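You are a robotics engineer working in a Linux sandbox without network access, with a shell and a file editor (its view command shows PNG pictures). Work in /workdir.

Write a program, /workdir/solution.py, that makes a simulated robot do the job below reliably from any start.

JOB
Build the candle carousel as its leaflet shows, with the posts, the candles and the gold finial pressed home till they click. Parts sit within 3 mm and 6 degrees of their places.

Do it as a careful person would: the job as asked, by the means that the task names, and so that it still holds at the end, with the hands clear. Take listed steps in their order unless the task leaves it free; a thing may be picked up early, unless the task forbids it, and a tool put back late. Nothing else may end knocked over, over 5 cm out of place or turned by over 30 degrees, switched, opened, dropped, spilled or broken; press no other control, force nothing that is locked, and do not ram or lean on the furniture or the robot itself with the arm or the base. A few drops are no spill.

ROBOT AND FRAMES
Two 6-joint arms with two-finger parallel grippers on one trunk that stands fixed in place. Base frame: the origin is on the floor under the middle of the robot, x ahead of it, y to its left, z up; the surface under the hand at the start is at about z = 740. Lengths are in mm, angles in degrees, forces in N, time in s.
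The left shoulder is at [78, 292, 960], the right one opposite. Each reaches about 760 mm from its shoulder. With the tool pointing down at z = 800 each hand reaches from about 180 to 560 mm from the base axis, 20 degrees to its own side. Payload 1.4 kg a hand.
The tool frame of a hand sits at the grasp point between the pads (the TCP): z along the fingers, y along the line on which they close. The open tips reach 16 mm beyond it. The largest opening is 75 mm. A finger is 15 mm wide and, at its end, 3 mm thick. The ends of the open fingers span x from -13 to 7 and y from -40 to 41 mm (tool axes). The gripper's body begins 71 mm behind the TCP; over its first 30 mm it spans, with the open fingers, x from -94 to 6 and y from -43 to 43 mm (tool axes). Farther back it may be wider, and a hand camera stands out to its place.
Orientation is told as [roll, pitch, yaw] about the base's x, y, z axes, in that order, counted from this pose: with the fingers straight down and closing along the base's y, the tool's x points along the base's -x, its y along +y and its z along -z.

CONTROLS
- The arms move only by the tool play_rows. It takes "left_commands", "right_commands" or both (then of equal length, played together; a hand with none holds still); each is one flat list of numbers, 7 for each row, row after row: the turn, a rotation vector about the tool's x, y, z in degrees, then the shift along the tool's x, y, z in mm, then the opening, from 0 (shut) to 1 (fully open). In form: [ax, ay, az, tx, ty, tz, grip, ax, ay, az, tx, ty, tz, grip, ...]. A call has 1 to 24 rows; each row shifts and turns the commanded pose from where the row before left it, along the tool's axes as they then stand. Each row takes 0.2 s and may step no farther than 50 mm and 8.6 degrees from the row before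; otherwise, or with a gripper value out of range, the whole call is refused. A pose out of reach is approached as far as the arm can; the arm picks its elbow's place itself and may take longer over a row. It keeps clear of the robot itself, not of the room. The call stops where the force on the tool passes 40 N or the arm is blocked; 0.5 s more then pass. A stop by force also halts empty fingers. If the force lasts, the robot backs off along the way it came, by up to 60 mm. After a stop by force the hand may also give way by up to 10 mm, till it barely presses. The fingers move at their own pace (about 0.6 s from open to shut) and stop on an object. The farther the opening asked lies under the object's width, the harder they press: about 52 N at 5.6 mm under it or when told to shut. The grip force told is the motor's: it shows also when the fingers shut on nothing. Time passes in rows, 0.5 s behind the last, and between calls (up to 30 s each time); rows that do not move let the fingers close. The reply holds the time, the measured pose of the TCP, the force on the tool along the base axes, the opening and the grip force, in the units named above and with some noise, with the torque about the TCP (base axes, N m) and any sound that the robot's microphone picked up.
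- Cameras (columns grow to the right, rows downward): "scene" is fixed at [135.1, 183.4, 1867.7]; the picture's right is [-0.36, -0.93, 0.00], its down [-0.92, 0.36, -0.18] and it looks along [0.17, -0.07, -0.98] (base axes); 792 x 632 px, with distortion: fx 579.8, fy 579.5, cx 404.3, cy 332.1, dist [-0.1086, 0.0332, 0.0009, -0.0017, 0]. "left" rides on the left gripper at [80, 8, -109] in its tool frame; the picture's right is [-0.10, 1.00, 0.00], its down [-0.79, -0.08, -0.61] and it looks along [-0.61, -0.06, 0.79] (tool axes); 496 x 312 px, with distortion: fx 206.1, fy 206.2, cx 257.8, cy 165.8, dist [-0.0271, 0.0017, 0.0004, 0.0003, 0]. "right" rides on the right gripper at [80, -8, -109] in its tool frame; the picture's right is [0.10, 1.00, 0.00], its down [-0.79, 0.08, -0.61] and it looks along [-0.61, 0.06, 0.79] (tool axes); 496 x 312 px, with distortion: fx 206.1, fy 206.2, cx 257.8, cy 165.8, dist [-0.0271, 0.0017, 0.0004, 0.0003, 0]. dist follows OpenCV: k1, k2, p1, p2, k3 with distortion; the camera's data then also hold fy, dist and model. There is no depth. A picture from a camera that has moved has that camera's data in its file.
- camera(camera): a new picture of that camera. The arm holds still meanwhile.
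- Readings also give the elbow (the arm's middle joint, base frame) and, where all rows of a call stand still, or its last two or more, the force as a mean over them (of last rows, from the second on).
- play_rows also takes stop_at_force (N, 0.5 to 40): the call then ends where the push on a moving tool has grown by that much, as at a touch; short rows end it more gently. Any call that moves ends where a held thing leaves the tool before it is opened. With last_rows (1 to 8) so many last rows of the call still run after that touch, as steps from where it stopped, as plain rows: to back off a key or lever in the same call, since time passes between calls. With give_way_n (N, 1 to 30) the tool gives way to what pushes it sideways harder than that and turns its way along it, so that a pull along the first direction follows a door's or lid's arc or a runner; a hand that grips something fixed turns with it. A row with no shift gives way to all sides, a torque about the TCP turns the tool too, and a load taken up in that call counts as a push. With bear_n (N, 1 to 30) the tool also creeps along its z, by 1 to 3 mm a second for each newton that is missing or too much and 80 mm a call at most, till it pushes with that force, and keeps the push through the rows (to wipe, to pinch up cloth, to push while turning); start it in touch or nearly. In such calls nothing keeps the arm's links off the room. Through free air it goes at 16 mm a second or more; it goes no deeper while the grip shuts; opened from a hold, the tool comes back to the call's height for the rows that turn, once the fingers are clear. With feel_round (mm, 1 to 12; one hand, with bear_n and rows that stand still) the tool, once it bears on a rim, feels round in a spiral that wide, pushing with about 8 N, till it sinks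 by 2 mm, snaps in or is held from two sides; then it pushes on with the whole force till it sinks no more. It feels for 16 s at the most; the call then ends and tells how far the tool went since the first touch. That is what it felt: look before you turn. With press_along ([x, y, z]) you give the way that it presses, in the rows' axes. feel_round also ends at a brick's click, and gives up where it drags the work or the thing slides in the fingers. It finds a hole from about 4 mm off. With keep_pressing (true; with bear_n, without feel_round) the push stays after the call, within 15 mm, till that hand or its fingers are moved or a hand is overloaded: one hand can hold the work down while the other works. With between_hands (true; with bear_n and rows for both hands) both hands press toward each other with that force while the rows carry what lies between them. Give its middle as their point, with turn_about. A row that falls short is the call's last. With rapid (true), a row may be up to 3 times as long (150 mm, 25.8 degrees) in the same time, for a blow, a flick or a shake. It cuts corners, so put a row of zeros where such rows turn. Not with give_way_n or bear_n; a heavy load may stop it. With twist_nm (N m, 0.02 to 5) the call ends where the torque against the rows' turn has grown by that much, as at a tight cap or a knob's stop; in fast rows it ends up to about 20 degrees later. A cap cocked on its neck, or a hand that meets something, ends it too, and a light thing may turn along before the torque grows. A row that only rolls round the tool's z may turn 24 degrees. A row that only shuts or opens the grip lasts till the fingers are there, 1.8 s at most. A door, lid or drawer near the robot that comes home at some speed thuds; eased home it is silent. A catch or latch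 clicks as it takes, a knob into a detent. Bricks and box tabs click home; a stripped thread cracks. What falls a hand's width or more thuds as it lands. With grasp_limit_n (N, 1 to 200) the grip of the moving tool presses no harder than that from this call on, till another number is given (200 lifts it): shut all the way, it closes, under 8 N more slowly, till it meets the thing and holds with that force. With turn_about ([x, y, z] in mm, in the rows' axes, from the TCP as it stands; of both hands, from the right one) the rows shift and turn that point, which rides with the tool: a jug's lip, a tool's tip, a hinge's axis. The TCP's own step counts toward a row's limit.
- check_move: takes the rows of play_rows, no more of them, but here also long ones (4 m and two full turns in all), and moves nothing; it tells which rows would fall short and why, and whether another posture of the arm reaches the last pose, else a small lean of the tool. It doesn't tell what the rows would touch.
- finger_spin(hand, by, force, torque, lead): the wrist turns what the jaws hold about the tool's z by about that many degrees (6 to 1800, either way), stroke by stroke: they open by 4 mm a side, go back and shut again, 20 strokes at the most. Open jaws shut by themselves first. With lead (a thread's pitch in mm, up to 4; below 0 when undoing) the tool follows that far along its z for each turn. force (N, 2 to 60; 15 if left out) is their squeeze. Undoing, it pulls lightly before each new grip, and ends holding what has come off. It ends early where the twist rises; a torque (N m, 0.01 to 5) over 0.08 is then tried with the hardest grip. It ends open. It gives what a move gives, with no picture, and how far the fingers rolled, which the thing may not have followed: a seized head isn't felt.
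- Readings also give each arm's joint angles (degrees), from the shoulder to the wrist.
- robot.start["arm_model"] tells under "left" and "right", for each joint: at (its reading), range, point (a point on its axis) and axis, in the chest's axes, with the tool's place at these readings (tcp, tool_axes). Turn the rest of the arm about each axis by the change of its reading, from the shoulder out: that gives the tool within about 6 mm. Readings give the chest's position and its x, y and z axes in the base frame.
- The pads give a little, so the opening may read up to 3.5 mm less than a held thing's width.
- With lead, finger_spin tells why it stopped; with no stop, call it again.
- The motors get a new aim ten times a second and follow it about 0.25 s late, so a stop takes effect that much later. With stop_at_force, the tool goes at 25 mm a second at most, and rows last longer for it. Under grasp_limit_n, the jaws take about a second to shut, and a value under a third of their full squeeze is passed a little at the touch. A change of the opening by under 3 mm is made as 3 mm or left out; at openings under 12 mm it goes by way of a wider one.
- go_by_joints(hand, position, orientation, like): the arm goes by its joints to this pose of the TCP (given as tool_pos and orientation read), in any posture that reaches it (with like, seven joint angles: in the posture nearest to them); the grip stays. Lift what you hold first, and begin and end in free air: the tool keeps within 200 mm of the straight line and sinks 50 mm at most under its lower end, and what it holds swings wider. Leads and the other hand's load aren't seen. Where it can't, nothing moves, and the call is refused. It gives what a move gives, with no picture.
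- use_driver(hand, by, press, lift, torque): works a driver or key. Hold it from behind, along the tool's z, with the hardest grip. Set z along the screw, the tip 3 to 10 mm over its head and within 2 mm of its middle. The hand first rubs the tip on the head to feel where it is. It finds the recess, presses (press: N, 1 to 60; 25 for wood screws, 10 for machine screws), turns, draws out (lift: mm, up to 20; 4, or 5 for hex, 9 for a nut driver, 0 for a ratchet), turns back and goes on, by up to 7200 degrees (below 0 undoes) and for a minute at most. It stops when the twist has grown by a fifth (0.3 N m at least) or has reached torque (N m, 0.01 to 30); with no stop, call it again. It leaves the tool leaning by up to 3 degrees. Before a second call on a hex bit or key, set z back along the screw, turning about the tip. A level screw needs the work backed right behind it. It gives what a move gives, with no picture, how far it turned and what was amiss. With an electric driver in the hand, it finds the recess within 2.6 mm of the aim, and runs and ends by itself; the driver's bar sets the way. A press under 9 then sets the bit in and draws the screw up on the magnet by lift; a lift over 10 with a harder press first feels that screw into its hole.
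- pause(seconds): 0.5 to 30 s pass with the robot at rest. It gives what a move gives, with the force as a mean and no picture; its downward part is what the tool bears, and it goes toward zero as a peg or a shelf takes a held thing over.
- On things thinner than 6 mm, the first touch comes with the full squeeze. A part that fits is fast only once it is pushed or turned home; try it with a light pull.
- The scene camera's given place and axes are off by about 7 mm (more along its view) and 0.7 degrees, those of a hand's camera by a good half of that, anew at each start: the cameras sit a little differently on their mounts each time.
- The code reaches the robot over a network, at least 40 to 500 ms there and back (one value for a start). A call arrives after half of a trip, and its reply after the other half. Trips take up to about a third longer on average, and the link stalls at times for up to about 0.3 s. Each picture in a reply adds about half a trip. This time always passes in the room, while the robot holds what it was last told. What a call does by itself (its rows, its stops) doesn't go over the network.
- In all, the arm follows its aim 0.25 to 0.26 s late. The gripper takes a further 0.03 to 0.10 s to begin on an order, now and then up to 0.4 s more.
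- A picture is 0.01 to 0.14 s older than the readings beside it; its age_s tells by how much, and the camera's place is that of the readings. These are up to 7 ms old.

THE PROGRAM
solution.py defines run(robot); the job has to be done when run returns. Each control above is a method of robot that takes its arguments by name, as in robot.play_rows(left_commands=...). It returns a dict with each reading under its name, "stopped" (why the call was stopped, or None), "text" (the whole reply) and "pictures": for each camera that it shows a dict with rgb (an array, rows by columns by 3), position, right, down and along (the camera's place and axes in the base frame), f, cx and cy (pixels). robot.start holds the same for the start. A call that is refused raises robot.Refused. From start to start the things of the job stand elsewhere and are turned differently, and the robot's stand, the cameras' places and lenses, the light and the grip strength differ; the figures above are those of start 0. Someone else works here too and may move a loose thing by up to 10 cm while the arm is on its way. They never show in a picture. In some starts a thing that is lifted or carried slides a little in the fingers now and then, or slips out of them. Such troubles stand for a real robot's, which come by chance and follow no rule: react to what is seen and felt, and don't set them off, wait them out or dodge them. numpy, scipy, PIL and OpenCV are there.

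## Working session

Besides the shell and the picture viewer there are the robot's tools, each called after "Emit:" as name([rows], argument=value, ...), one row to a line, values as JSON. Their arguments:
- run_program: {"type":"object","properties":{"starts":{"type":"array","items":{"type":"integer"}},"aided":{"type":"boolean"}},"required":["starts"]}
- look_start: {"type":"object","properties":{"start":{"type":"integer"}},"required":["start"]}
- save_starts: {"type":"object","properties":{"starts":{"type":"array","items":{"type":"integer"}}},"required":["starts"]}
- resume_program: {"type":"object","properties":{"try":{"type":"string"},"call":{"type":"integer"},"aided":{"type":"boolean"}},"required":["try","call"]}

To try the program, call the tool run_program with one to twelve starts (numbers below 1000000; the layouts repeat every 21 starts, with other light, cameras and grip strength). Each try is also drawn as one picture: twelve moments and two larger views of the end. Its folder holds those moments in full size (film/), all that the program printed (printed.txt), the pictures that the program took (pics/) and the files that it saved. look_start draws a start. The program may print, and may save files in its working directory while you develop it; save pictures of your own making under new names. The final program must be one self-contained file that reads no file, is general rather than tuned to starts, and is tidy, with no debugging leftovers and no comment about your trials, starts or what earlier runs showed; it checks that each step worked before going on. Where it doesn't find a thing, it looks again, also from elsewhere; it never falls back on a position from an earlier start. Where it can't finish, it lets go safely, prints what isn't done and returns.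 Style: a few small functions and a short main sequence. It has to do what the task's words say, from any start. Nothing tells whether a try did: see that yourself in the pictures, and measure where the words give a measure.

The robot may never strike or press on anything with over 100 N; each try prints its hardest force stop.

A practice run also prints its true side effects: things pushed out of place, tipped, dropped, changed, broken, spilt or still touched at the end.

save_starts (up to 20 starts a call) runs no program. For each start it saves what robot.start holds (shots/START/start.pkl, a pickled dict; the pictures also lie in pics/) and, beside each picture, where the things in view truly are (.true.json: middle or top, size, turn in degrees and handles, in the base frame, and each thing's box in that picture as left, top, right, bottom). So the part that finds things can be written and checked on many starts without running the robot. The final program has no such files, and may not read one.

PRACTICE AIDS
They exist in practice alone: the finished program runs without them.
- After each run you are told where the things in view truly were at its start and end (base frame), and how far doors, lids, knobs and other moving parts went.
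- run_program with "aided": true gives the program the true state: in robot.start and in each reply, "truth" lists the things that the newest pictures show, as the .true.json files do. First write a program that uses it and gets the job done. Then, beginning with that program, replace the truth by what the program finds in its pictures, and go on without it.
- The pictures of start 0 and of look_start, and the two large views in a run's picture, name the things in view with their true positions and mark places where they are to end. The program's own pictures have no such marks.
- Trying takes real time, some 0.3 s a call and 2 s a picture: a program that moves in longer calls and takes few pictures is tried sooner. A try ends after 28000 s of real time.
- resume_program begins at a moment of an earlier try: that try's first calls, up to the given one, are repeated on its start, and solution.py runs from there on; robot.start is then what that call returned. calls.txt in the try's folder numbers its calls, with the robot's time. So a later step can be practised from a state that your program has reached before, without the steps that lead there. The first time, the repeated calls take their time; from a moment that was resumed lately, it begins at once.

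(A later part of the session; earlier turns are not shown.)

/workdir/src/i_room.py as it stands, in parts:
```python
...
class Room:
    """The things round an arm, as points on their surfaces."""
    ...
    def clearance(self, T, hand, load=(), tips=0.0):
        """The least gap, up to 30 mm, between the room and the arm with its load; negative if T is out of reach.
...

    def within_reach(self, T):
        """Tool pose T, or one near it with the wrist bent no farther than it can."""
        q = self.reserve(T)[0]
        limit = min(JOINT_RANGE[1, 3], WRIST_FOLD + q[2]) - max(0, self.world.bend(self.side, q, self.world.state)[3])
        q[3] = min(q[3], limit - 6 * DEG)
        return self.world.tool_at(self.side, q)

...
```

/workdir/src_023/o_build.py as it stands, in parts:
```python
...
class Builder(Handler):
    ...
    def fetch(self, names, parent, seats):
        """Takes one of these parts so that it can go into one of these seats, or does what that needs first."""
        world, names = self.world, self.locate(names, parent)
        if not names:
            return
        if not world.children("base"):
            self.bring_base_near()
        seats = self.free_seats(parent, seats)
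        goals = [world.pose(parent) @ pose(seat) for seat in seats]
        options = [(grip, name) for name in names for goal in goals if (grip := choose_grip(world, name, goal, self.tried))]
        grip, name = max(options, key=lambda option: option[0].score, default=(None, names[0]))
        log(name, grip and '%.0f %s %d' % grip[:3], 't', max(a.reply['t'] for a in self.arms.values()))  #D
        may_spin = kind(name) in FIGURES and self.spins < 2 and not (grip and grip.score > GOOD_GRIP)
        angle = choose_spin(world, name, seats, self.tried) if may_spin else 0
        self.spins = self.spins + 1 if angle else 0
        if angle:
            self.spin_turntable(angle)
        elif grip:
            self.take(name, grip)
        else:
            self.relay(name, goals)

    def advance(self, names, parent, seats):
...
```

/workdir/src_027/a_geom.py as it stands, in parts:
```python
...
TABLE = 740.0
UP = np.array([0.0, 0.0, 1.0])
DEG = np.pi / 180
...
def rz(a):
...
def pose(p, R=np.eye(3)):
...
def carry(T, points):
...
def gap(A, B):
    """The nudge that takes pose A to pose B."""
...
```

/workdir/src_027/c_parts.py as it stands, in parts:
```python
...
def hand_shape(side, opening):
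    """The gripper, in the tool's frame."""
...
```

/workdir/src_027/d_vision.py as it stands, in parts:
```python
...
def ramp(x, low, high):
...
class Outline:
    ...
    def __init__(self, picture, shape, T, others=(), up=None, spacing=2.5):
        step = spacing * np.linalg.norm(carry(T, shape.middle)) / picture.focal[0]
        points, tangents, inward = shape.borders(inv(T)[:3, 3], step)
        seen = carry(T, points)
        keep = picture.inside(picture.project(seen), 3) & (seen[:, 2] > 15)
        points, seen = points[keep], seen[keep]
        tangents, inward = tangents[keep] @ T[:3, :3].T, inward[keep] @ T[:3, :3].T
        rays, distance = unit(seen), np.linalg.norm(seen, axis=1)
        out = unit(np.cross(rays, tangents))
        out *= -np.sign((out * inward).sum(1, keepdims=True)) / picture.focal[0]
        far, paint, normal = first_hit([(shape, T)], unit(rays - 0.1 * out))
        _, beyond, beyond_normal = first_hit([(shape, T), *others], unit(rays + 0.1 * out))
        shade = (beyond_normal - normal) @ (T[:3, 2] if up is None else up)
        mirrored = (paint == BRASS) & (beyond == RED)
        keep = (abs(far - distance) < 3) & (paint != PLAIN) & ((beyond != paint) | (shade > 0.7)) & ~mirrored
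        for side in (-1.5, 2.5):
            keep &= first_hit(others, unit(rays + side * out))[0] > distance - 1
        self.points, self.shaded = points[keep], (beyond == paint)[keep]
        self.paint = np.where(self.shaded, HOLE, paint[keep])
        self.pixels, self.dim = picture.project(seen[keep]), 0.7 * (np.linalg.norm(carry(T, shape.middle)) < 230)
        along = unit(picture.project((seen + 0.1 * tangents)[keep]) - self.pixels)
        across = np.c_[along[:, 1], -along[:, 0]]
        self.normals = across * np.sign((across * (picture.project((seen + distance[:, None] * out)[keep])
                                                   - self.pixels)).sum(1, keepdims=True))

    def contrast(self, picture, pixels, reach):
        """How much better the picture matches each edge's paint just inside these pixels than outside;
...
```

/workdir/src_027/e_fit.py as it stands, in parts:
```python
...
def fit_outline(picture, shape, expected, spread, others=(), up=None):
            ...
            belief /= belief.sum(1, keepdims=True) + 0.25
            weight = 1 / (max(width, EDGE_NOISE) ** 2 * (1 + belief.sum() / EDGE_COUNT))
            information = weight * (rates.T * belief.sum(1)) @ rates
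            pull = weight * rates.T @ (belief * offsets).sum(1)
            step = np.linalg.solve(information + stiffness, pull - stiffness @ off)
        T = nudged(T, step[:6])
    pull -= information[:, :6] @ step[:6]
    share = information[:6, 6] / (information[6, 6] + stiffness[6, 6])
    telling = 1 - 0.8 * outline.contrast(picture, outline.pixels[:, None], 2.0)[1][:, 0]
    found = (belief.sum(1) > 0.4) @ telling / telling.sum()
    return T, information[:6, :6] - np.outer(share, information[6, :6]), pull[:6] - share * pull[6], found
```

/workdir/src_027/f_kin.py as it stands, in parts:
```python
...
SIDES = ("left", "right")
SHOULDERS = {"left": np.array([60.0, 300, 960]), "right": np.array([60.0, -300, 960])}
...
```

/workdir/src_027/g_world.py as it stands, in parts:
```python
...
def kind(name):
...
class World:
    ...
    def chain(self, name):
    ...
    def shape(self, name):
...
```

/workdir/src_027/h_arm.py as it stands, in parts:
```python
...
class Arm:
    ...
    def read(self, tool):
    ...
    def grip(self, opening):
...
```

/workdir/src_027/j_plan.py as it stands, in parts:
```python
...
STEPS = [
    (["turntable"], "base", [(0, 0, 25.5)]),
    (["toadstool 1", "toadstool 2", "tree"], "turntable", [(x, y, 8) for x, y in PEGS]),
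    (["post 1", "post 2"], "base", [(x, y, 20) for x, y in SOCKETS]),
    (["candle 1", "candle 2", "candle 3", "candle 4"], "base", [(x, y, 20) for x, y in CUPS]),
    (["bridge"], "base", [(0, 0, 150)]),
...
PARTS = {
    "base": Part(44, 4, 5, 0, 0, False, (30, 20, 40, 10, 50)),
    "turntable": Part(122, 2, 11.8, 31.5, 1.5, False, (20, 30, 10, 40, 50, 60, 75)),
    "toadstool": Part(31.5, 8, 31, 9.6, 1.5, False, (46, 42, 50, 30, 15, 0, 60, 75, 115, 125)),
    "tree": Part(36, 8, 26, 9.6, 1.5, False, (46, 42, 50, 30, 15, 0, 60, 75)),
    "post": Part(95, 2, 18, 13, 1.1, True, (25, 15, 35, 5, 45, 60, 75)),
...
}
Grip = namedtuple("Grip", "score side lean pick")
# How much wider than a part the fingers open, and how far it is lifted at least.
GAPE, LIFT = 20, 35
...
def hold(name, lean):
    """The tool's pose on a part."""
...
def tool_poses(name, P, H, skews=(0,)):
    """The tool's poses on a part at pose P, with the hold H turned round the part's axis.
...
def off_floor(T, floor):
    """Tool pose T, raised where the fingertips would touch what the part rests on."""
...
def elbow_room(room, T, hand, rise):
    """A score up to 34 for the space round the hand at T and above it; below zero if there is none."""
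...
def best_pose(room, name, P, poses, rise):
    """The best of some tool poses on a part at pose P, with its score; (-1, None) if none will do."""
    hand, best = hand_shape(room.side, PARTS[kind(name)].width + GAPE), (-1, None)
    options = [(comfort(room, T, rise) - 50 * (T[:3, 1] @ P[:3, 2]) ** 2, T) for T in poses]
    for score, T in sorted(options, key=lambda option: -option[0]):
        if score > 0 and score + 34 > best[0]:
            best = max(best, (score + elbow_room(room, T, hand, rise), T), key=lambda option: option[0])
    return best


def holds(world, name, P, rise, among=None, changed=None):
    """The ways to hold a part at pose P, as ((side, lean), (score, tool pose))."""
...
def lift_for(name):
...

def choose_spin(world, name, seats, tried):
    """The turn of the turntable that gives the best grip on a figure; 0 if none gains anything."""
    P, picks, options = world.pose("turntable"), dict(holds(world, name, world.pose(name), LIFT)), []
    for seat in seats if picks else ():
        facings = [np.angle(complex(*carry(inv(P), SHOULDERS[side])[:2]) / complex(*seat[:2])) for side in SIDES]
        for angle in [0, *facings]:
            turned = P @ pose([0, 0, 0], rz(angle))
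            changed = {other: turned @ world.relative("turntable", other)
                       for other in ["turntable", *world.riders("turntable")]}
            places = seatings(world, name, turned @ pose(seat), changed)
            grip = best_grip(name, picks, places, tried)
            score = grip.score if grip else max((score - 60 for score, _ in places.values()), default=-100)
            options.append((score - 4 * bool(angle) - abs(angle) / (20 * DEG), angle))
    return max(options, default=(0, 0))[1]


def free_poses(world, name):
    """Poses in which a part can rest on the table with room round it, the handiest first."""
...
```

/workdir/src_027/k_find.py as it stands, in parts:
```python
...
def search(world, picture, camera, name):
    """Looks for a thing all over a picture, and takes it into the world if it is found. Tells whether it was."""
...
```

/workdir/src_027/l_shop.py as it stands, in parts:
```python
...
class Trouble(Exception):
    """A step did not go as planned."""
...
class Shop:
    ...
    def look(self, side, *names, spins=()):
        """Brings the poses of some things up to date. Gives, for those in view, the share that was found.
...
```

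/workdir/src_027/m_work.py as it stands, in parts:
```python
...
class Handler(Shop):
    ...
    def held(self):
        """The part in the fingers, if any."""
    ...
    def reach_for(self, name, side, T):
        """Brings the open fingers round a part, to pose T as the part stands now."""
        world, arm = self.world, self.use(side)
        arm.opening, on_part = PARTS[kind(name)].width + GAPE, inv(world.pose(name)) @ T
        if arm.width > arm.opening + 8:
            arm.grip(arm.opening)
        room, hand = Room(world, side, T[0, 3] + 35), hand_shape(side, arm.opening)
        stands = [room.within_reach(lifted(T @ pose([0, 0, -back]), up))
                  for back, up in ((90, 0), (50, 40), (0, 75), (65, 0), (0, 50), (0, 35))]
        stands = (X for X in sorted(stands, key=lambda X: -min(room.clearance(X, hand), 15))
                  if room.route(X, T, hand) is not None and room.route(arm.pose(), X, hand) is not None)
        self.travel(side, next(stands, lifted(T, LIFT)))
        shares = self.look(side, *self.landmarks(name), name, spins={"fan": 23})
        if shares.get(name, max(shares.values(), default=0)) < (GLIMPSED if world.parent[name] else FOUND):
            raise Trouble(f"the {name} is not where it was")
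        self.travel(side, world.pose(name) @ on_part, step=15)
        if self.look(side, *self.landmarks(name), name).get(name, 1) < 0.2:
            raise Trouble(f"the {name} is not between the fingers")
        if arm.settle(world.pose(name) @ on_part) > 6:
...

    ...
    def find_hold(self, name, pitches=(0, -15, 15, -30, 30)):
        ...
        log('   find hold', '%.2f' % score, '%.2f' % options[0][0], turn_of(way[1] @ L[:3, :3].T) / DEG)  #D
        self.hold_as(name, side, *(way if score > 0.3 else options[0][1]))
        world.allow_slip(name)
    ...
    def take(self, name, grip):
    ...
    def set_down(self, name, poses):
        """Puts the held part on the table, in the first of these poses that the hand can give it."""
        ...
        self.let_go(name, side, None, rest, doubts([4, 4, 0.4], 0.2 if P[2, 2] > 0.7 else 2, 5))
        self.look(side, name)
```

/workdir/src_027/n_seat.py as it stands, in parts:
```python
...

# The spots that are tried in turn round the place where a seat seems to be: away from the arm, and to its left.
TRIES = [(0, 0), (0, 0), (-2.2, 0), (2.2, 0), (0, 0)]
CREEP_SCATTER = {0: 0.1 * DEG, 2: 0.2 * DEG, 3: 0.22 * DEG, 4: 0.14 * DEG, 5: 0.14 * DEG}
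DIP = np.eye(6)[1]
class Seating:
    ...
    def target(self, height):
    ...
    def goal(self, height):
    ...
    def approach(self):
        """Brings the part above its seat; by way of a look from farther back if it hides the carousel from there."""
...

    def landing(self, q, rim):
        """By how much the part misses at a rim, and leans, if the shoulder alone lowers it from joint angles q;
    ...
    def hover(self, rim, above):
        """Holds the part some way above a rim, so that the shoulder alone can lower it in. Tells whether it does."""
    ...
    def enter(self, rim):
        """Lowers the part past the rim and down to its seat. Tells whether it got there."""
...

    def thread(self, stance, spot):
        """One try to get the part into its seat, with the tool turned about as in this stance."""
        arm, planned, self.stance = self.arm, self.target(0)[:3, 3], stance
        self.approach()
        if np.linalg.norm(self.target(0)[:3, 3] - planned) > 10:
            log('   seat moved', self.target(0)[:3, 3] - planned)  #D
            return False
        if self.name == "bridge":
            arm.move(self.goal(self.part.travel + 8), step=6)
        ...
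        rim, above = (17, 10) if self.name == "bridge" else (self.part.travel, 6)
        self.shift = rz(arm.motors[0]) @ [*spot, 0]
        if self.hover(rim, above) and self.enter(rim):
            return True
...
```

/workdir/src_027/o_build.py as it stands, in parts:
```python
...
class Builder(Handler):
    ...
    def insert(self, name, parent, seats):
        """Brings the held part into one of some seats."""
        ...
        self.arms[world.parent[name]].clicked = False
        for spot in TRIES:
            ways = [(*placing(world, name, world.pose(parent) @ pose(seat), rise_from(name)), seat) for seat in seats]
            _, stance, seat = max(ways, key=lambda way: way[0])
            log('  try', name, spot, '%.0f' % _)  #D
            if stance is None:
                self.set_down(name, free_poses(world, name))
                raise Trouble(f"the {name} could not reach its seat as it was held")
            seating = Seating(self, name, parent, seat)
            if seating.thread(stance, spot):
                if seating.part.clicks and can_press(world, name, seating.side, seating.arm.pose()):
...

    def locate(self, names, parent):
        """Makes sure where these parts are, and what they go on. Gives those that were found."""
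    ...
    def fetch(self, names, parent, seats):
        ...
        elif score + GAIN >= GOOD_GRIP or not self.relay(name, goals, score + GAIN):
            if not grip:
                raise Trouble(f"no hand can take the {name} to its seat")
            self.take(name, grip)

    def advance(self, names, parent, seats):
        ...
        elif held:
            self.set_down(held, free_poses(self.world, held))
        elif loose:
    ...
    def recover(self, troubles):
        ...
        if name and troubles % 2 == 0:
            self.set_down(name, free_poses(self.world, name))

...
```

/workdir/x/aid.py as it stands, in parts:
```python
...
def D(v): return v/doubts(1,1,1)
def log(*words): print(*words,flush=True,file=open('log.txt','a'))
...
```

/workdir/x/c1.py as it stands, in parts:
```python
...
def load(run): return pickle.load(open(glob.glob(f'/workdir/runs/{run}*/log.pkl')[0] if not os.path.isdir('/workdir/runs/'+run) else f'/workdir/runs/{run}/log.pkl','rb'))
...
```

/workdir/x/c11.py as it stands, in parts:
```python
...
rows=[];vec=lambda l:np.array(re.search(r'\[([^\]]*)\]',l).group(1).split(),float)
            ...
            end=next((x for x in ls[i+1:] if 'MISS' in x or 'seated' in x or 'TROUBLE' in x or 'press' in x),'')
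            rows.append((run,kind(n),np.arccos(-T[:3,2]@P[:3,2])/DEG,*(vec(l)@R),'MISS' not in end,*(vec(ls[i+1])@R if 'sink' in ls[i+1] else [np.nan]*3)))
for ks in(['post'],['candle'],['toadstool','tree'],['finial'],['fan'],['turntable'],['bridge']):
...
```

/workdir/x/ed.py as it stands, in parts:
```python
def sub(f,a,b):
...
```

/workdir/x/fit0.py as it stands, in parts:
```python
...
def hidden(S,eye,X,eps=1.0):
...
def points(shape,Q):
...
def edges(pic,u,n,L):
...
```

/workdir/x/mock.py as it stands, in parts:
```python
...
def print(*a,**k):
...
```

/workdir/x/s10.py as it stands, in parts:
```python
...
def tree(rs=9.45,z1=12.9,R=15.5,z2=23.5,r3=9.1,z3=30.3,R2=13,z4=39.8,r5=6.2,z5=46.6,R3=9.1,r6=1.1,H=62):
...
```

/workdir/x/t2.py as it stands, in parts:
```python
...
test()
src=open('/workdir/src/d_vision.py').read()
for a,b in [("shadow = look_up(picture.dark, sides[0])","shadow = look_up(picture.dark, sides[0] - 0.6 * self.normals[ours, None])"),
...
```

```bash
cd /workdir && python3 - <<'E'
s=open('x/c11.py').read()
s=s.replace("rows.append((run,kind(n),np.arccos(-T[:3,2]@P[:3,2])/DEG,*(vec(l)@R),","w=vec(l);rim=17 if n=='bridge' else PARTS[kind(n)].travel;sh=P[:3,3]-SHOULDERS[side];w[0]+=(rim-w[2])*(-sh[2]/np.hypot(*sh[:2]))\n            rows.append((run,kind(n),np.arccos(-T[:3,2]@P[:3,2])/DEG,*(w@R),")
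open('x/c11.py','w').write(s)
E
python3 x/c11.py | head -12; sed -n 1,69p src/f_kin.py
```

```text
['post'] 149 ok 0.70 drop mean [ 0.39  0.1  11.  ] sd [0.98 0.56 1.81] sink-drop [ 0.09 -0.03 -3.56]
    along -9:7/7 -1.5:4/5 -1:9/14 -0.5:14/18 0:18/29 0.5:25/36 1:16/25 1.5:7/10 2:4/5
    across -9:0/1 -1.5:1/1 -1:12/17 -0.5:38/46 0:36/49 0.5:15/30 1:2/4 1.5:0/1
['candle'] 271 ok 0.74 drop mean [ 0.33 -0.03  9.33] sd [0.8  0.74 1.53] sink-drop [ 0.07  0.03 -4.22]
    along -9:6/6 -1.5:3/7 -1:10/20 -0.5:26/48 0:62/77 0.5:59/67 1:25/29 1.5:10/15 2:0/2
    across -9:9/11 -1.5:7/12 -1:27/33 -0.5:58/81 0:60/80 0.5:30/38 1:8/11 1.5:2/5
['toadstool', 'tree'] 183 ok 0.85 drop mean [ 0.1  -0.11  8.01] sd [0.73 0.75 1.78] sink-drop [-0.02  0.23 -4.69]
    along -9:2/2 -1.5:11/12 -1:14/17 -0.5:49/51 0:39/44 0.5:28/39 1:13/14 1.5:0/3 2:0/1
    across -9:3/5 -1.5:15/18 -1:27/30 -0.5:51/54 0:28/34 0.5:24/30 1:5/8 1.5:3/4
['finial'] 60 ok 0.78 drop mean [0.08 0.04 7.14] sd [1.22 0.72 1.99] sink-drop [ 0.75 -0.19 -3.5 ]
    along -9:7/7 -1.5:5/5 -1:3/4 -0.5:4/5 0:10/14 0.5:15/16 1:2/6 1.5:0/0 2:1/3
    across -9:0/0 -1.5:7/7 -1:7/8 -0.5:10/14 0:7/10 0.5:15/19 1:1/2 1.5:0/0


# ---------------------------------------------------------------- the arms' geometry

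SIDES = ("left", "right")
SHOULDERS = {"left": np.array([60.0, 300, 960]), "right": np.array([60.0, -300, 960])}
WRIST_TO_TCP = np.array([44, 0, 166.3])
DOWNWARD = np.diag([-1.0, 1, -1])
JOINT_RANGE = np.array([[-148, -88, -66, -178, -88, -118], [148, 118, 85, -2, 88, 118]]) * DEG
WRIST_FOLD = 40 * DEG
BACKLASH = np.array([0.16, 0.02, 0, 0, 0.06, 0.03]) * DEG
FRICTION = np.array([0.22, 0.8, 0.45, 0.38, 0.38, 0.45]) * DEG
STIFFNESS = np.array([80, 80, 80, 12, 10, 10]) * 1000.0


def forward(q):
    """The tool's pose from the shoulder at these joint angles."""
    plane, pitch = rz(q[0]), ry(q[1] + q[2] + q[3])
    wrist = plane @ ([20, 0, 0] + ry(q[1])[:, 2] * 264 + ry(q[1] + q[2]) @ [245, 0, 60] - pitch[:, 2] * 74)
    R = plane @ pitch @ rx(q[4]) @ rz(q[5]) @ DOWNWARD
    return pose(wrist + R @ WRIST_TO_TCP, R)


def inverse(T):
    """Joint angles for a pose from the shoulder; the elbow is straight where that lies too far."""
    wrist = T[:3, 3] - T[:3, :3] @ WRIST_TO_TCP
    bearing = np.arctan2(wrist[1], wrist[0])
    M = rz(-bearing) @ T[:3, :3] @ DOWNWARD
    pitch = np.arctan2(M[0, 2], M[2, 2])
    x, z = np.hypot(*wrist[:2]) - 20 + 74 * np.sin(pitch), wrist[2] + 74 * np.cos(pitch)
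    span, forearm = np.hypot(x, z), np.hypot(245, 60)
    upper = np.arctan2(x, z) - np.arccos(np.clip((264 ** 2 + span ** 2 - forearm ** 2) / (528 * span), -1, 1))
    elbow = np.arctan2(60, 245) - np.arctan2(z - 264 * np.cos(upper), x - 264 * np.sin(upper)) - upper
    return np.array([bearing, upper, elbow, pitch - upper - elbow, -np.arcsin(np.clip(M[1, 2], -1, 1)),
                     np.arctan2(M[1, 0], M[1, 1])])


def margin(q):
    """How many degrees the joints stay off their stops, and the wrist from folding too far."""
    return min((q - JOINT_RANGE[0]).min(), (JOINT_RANGE[1] - q).min(), WRIST_FOLD + q[2] - q[3]) / DEG


def deflection(q, force, point):
    """How far the joints' aim must lead for the tool to exert a force at a point of its frame."""
    places = [carry(forward(q + step), point) for step in np.eye(6) * 1e-4]
    return (places - carry(forward(q), point)) @ force * 1e4 / STIFFNESS


def leverage(q):
    """How far ahead of each joint the weight beyond it hangs, in metres."""
    elbow = 0.264 * np.sin(q[1])
    forearm = 0.245 * np.cos(q[1] + q[2]) + 0.06 * np.sin(q[1] + q[2])
    hand = -0.18 * np.sin(q[1] + q[2] + q[3]) * np.cos(q[4])
    return np.array([0, 3.4 * elbow + 2.2 * forearm + 1.4 * hand, 2.2 * forearm + 1.4 * hand, 1.4 * hand, 0, 0])


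def facing(yaw, tilt):
    """The tool's axes with the fingers leaning forward from straight down by tilt, toward yaw."""
    return rz(yaw) @ ry(-tilt) @ DOWNWARD


def stride(p, q):
    """About how far the hand goes between two sets of joint angles, in mm."""
    return np.linalg.norm((q - p) * [450, 450, 400, 280, 250, 250], axis=-1)


def tool_reading(reply, side):
    roll, pitch, yaw = np.array(reply[side + "_orientation"]) * DEG
    return pose(reply[side + "_tool_pos"] - SHOULDERS[side], rz(yaw) @ ry(pitch) @ rx(roll) @ DOWNWARD)
```

```bash
cd /workdir && cat > x/c12.py <<'E'
# success of a try against the predicted landing spot (before the drop), in the view's frame
import re
exec(open('/workdir/x/c1.py').read().rsplit("if __na"+"me__",1)[0])
rows=[];vec=lambda l:np.array(re.search(r'\[([^\]]*)\]',l).group(1).split(),float)
for d in sorted(glob.glob('/workdir/runs/%s_*/log.txt'%(sys.argv[1] if len(sys.argv)>1 else '02[2-9]'))):
    if not os.path.exists(d[:-3]+'pkl'): continue
    ls=open(d).read().split('\n');L=pickle.load(open(d[:-3]+'pkl','rb'));run=d.split('/')[-2];look=0;nth=0
    for i,l in enumerate(ls):
        if m:=re.match(r'\s+look (\d+)',l): look=int(m.group(1))
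        if 'in hand' in l: nth=0
        if m:=re.match(r'\s+try .*\((.*), (.*)\)',l): spot=np.array([float(m.group(1)),float(m.group(2)),0])
        if l.strip().startswith('drop [') and ls[i-1].strip().startswith('miss'):
            e=L[look];held=[n for n,p in e['parents'].items() if p in SIDES and 'camera' not in n]
            if not held or held[0]=='bridge': continue
            n=held[0];P=e['poses'][n];side=e['parents'][n];v=P[:3,3]-e['cam'][:3,3];T=e['poses'][side];par=next(s for s in STEPS if n in s[0])[1]
            q0=pickle.loads(e['before'])[1][side]['motors'][0];R=rz(np.arctan2(v[1],v[0]))
            w=e['poses'][par][:3,:3]@np.r_[vec(ls[i-1])[:2],0]+(rz(q0) if run<'030' else R)@spot
            end=next((x for x in ls[i+1:] if 'MISS' in x or 'seated' in x or 'TROUBLE' in x or 'press' in x or x.strip().startswith('in [')),'')
            rows.append((run,kind(n),nth,*(w@R)[:2],'MISS' not in end,vec(l)[2]-PARTS[kind(n)].travel));nth+=1
for ks in(['post'],['candle'],['toadstool'],['tree'],['finial']):
  for first in(1,0):
    a=np.array([r[2:] for r in rows if r[1] in ks and (r[2]==0)==first],float)
    if not len(a): continue
    print(ks,'first' if first else 'later',len(a),'ok %.2f'%a[:,3].mean())
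    for c,nm,edges in((1,'along',[-9,-1.5,-.7,-.35,0,.35,.7,1.5,9]),(2,'across',[-9,-.7,-.35,0,.35,.7,9]))[:1+first]:
        print('   ',nm,' '.join('%g:%d/%d'%(lo,a[m,3].sum(),m.sum()) for lo,hi in zip(edges,edges[1:]) for m in [(a[:,c]>=lo)&(a[:,c]<hi)]))
E
python3 x/c12.py
```

```text
['post'] first 102 ok 0.68
    along -9:2/2 -1.5:11/16 -0.7:9/13 -0.35:10/20 0:18/23 0.35:8/13 0.7:11/15 1.5:0/0
    across -9:7/9 -0.7:12/14 -0.35:14/21 0:19/29 0.35:13/20 0.7:4/9
['post'] later 45 ok 0.73
    along -9:8/9 -1.5:4/5 -0.7:3/4 -0.35:5/7 0:7/10 0.35:3/4 0.7:3/5 1.5:0/1
['candle'] first 201 ok 0.81
    along -9:0/1 -1.5:13/18 -0.7:33/35 -0.35:25/31 0:35/51 0.35:29/33 0.7:25/29 1.5:2/3
    across -9:14/18 -0.7:31/36 -0.35:38/48 0:39/46 0.35:27/32 0.7:13/21
['candle'] later 70 ok 0.60
    along -9:11/11 -1.5:8/12 -0.7:7/10 -0.35:7/15 0:4/9 0.35:3/5 0.7:2/6 1.5:0/2
['toadstool'] first 102 ok 0.92
    along -9:0/0 -1.5:21/24 -0.7:16/17 -0.35:13/14 0:15/15 0.35:17/20 0.7:12/12 1.5:0/0
    across -9:24/25 -0.7:20/20 -0.35:17/19 0:11/13 0.35:7/10 0.7:15/15
['toadstool'] later 9 ok 0.89
    along -9:0/0 -1.5:1/1 -0.7:2/2 -0.35:1/1 0:2/3 0.35:0/0 0.7:2/2 1.5:0/0
['tree'] first 51 ok 0.78
    along -9:0/0 -1.5:9/11 -0.7:7/7 -0.35:6/8 0:8/9 0.35:5/5 0.7:5/11 1.5:0/0
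    across -9:6/9 -0.7:9/12 -0.35:7/7 0:3/3 0.35:9/12 0.7:6/8
['tree'] later 18 ok 0.61
    along -9:3/3 -1.5:2/3 -0.7:2/4 -0.35:0/2 0:3/4 0.35:1/2 0.7:0/0 1.5:0/0
['finial'] first 47 ok 0.85
    along -9:3/3 -1.5:4/4 -0.7:4/4 -0.35:7/8 0:5/6 0.35:10/11 0.7:7/11 1.5:0/0
    across -9:8/9 -0.7:4/4 -0.35:5/6 0:7/8 0.35:7/9 0.7:9/11
['finial'] later 13 ok 0.92
    along -9:3/3 -1.5:1/1 -0.7:1/1 -0.35:2/2 0:1/1 0.35:1/1 0.7:3/4 1.5:0/0
```

```bash
cd /workdir && python3 - <<'E'
import sys;sys.path.insert(0,'x')
from ed import *
# faces seen edge-on
sub('d_vision',"""        self.points, self.shaded = points[keep], (beyond == paint)[keep]
""","""        edge_on = [(abs(n @ T[:3, 2]) > 0.99) & (abs((n * rays).sum(1)) < 0.15) for n in (normal, beyond_normal)]
        self.points, self.shaded = points[keep], (beyond == paint)[keep]
        self.faint = (edge_on[0] | edge_on[1] & (beyond == paint))[keep]
""")
sub('e_fit',"""    telling = 1 - 0.8 * outline.contrast(picture, outline.pixels[:, None], 2.0)[1][:, 0]
""","""    telling = 1 - 0.8 * np.maximum(outline.contrast(picture, outline.pixels[:, None], 2.0)[1][:, 0], outline.faint)
""")
sub('m_work',"way if score > 0.3 else","way if score > 0.55 else")
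# sight
sub('i_room',"""    def within_reach(self, T):""",'''    def hidden(self, T, point):
        """From 0 to 1, how badly things stand between a point on an upright part and the camera at tool pose T."""
        eye = carry(T, self.world.stated_mount[self.side][:3, 3])
        line = eye + np.outer(np.linspace(0.1, 0.9, 24), point - eye)
        line = line[np.hypot(*(line - point)[:, :2].T) > 26]
        return ramp(self.tree.query(line)[0].min(initial=30), 10, 5)

    def within_reach(self, T):''')
sub('j_plan',"""            best = max(best, (score + elbow_room(room, T, hand, rise), T), key=lambda option: option[0])
""","""            score += elbow_room(room, T, hand, rise)
            if score > max(best[0], 0) and part.travel < 15 and P[2, 2] > 0.7 and name != "base":
                score -= min(20, score - 1) * room.hidden(T, carry(P, (part.travel + 8) * UP))
            best = max(best, (score, T), key=lambda option: option[0])
""")
sub('j_plan',"""    hand, best = hand_shape(room.side, PARTS[kind(name)].width + GAPE), (-1, None)
""","""    part = PARTS[kind(name)]
    hand, best = hand_shape(room.side, part.width + GAPE), (-1, None)
""")
# last resort
sub('j_plan',"""def choose_spin(""",'''def choose_rescue(world, name, tried):
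    """Any grip at all, however odd, that gets a part out of a tight spot on the table; or None."""
    P, grips = world.pose(name), []
    floor, axis = carry(P, world.shape(name).extent)[:, 2].min(), np.eye(3)[0 if name == "bridge" else 2]
    leans = range(-45, 46, 15) if P[2, 2] > 0.7 else range(15, 166, 15)
    for side in SIDES if floor < TABLE + 40 else ():
        room = Room(world, side, P[0, 3] + 35)
        for shift, lean in product((0, *OTHER_HOLDS.get(kind(name), ())), leans):
            skews = (-15, 0, 15) if shift else range(-45, 46, 15)
            poses = [off_floor(T, floor) for T in tool_poses(name, P @ pose(shift * axis), hold(name, lean), skews)]
            score, T = best_pose(room, name, P, poses, lift_for(name))
            if score > 0:
                grips.append(Grip(score - abs(shift) / 5 - 8 * tried[name, side, lean], side, lean, T))
    return max(grips, key=lambda grip: grip.score, default=None)


def choose_spin(''')
sub('j_plan',"""Grip = namedtuple(""","""# How far along its length from the usual place a part can also be gripped.
OTHER_HOLDS = {"turntable": (-30, -15, 15), "post": (-75, -30, 25), "candle": (-36, -18), "bridge": (-70, -35, 35, 70)}
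Grip = namedtuple(""")
sub('m_work',"""        self.look(side, name)
""",'''        self.look(side, name)

    def put_aside(self, name):
        """Puts the held part on the table, if possible so that it can be taken again in one of the usual ways."""
        poses = list(free_poses(self.world, name))
        self.set_down(name, chain((P for P in poses if any(holds(self.world, name, P, LIFT))), poses))
''')
s=open('src/o_build.py').read()
s=s.replace("self.set_down(name, free_poses(world, name))","self.put_aside(name)").replace("self.set_down(name, free_poses(self.world, name))","self.put_aside(name)").replace("self.set_down(held, free_poses(self.world, held))","self.put_aside(held)")
open('src/o_build.py','w').write(s)
sub('o_build',"""            if not grip:
                raise Trouble(f"no hand can take the {name} to its seat")
            self.take(name, grip)
""","""            if grip:
                self.take(name, grip)
            else:
                self.rescue(names)
""")
sub('o_build',"""    def locate(self""",'''    def rescue(self, names):
        """Moves one of these parts, which no usual grip reaches, to a place with more room."""
        for name in names:
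            if not any(holds(self.world, name, self.world.pose(name), LIFT)):
                if grip := choose_rescue(self.world, name, self.tried):
                    log('rescue', name, grip[:3])  #D
                    self.take(name, grip)
                    return self.put_aside(name)
        raise Trouble(f"no hand can take the {names[0]} to its seat")

    def locate(self''')
# seating
sub('n_seat',"""# The spots that are tried in turn round the place where a seat seems to be: away from the arm, and to its left.
TRIES = [(0, 0), (0, 0), (-2.2, 0), (2.2, 0), (0, 0)]
""","""# How far beyond the place where a seat seems to be a part is aimed, try after try. A part that meets the near rim
# slides in, since the arm gives outward.
TRIES = [-0.5, -2.2, -1, 1.8, -3]
""")
sub('n_seat',"""    def landing(self, q, rim):""",'''    def as_planned(self):
        """Whether the seat and the hold are still those that the stance was chosen for, with room for the hand."""
        T = self.goal(0)
        off, room = gap(self.stance, T), Room(self.world, self.side, T[0, 3] + 35)
        planned = np.linalg.norm(off[:3]) < 14 and np.linalg.norm(off[3:]) < 7 * DEG
        if not (planned and room.clearance(T, self.world.hands[self.side], tips=20) > 0): log('   unplanned', D(off), room.clearance(T, self.world.hands[self.side], tips=20))  #D
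        return planned and room.clearance(T, self.world.hands[self.side], tips=20) > 0

    def landing(self, q, rim):''')
sub('n_seat',"""    def thread(self, stance, spot):""","""    def thread(self, stance, beyond):""")
sub('n_seat',"""        arm, planned, self.stance = self.arm, self.target(0)[:3, 3], stance
        self.approach()
        if np.linalg.norm(self.target(0)[:3, 3] - planned) > 10:
            log('   seat moved', self.target(0)[:3, 3] - planned)  #D
            return False
""","""        arm, self.stance = self.arm, stance
        self.approach()
        if not self.as_planned():
            return False
""")
sub('n_seat',"""        self.shift = rz(arm.motors[0]) @ [*spot, 0]
        if self.hover(rim, above) and self.enter(rim):""","""        self.shift = beyond * rz(arm.motors[0])[:, 0] * (self.part.travel < 15)
        if self.hover(rim, above) and self.as_planned() and self.enter(rim):""")
sub('o_build',"for spot in TRIES:","for beyond in TRIES:")
sub('o_build',"log('  try', name, spot, '%.0f' % _)","log('  try', name, (beyond, 0), '%.0f' % _)")
sub('o_build',"seating.thread(stance, spot)","seating.thread(stance, beyond)")
E
head -20 src/a_geom.py; grep -n "chain(" src/*.py | grep -v "world.chain\|self.chain" 
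```

```text
"""Builds the candle carousel in the order of its leaflet.

Every part has a shape model whose outline is fitted to the pictures. One filter keeps the poses of the parts, of the
cameras and of the arms. A part is taken, lined up over its seat with the hand's camera, lowered in and, where it has
to click, pressed till the click is heard. After a mishap the robot looks round and goes on from what it sees.
"""
from collections import Counter, namedtuple
from contextlib import suppress
from functools import cached_property, lru_cache
from itertools import product

import cv2
import numpy as np
from scipy.ndimage import gaussian_filter, gaussian_filter1d, maximum_filter
from scipy.sparse.csgraph import dijkstra
from scipy.spatial import ConvexHull, cKDTree

TABLE = 740.0
UP = np.array([0.0, 0.0, 1.0])
DEG = np.pi / 180
src/g_world.py:101:    def chain(self, name):
src/m_work.py:156:        self.set_down(name, chain((P for P in poses if any(holds(self.world, name, P, LIFT))), poses))
```

```bash
cd /workdir && ls && wc -l src/*.py && head -30 src/a_geom.py
```

```text
build.py
final.py
final_028.py
mk.py
mont.py
pics
runs
shots
solution.py
src
src_020
src_021
src_021pre
src_022
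src_023
src_024
src_027
start0
tab.py
v
x
    81 src/a_geom.py
   103 src/b_shape.py
    83 src/c_parts.py
   161 src/d_vision.py
    61 src/e_fit.py
    69 src/f_kin.py
   220 src/g_world.py
   164 src/h_arm.py
   142 src/i_room.py
   251 src/j_plan.py
   200 src/k_find.py
   185 src/l_shop.py
   156 src/m_work.py
   184 src/n_seat.py
   256 src/o_build.py
  2316 total
"""Builds the candle carousel in the order of its leaflet.

Every part has a shape model whose outline is fitted to the pictures. One filter keeps the poses of the parts, of the
cameras and of the arms. A part is taken, lined up over its seat with the hand's camera, lowered in and, where it has
to click, pressed till the click is heard. After a mishap the robot looks round and goes on from what it sees.
"""
from collections import Counter, namedtuple
from contextlib import suppress
from functools import cached_property, lru_cache
from itertools import product

import cv2
import numpy as np
from scipy.ndimage import gaussian_filter, gaussian_filter1d, maximum_filter
from scipy.sparse.csgraph import dijkstra
from scipy.spatial import ConvexHull, cKDTree

TABLE = 740.0
UP = np.array([0.0, 0.0, 1.0])
DEG = np.pi / 180


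# ---------------------------------------------------------------- poses

def turn(vector):
    return cv2.Rodrigues(np.array(vector, float))[0]


def turn_of(R):
    sine = np.array([R[2, 1] - R[1, 2], R[0, 2] - R[2, 0], R[1, 0] - R[0, 1]]) / 2
```

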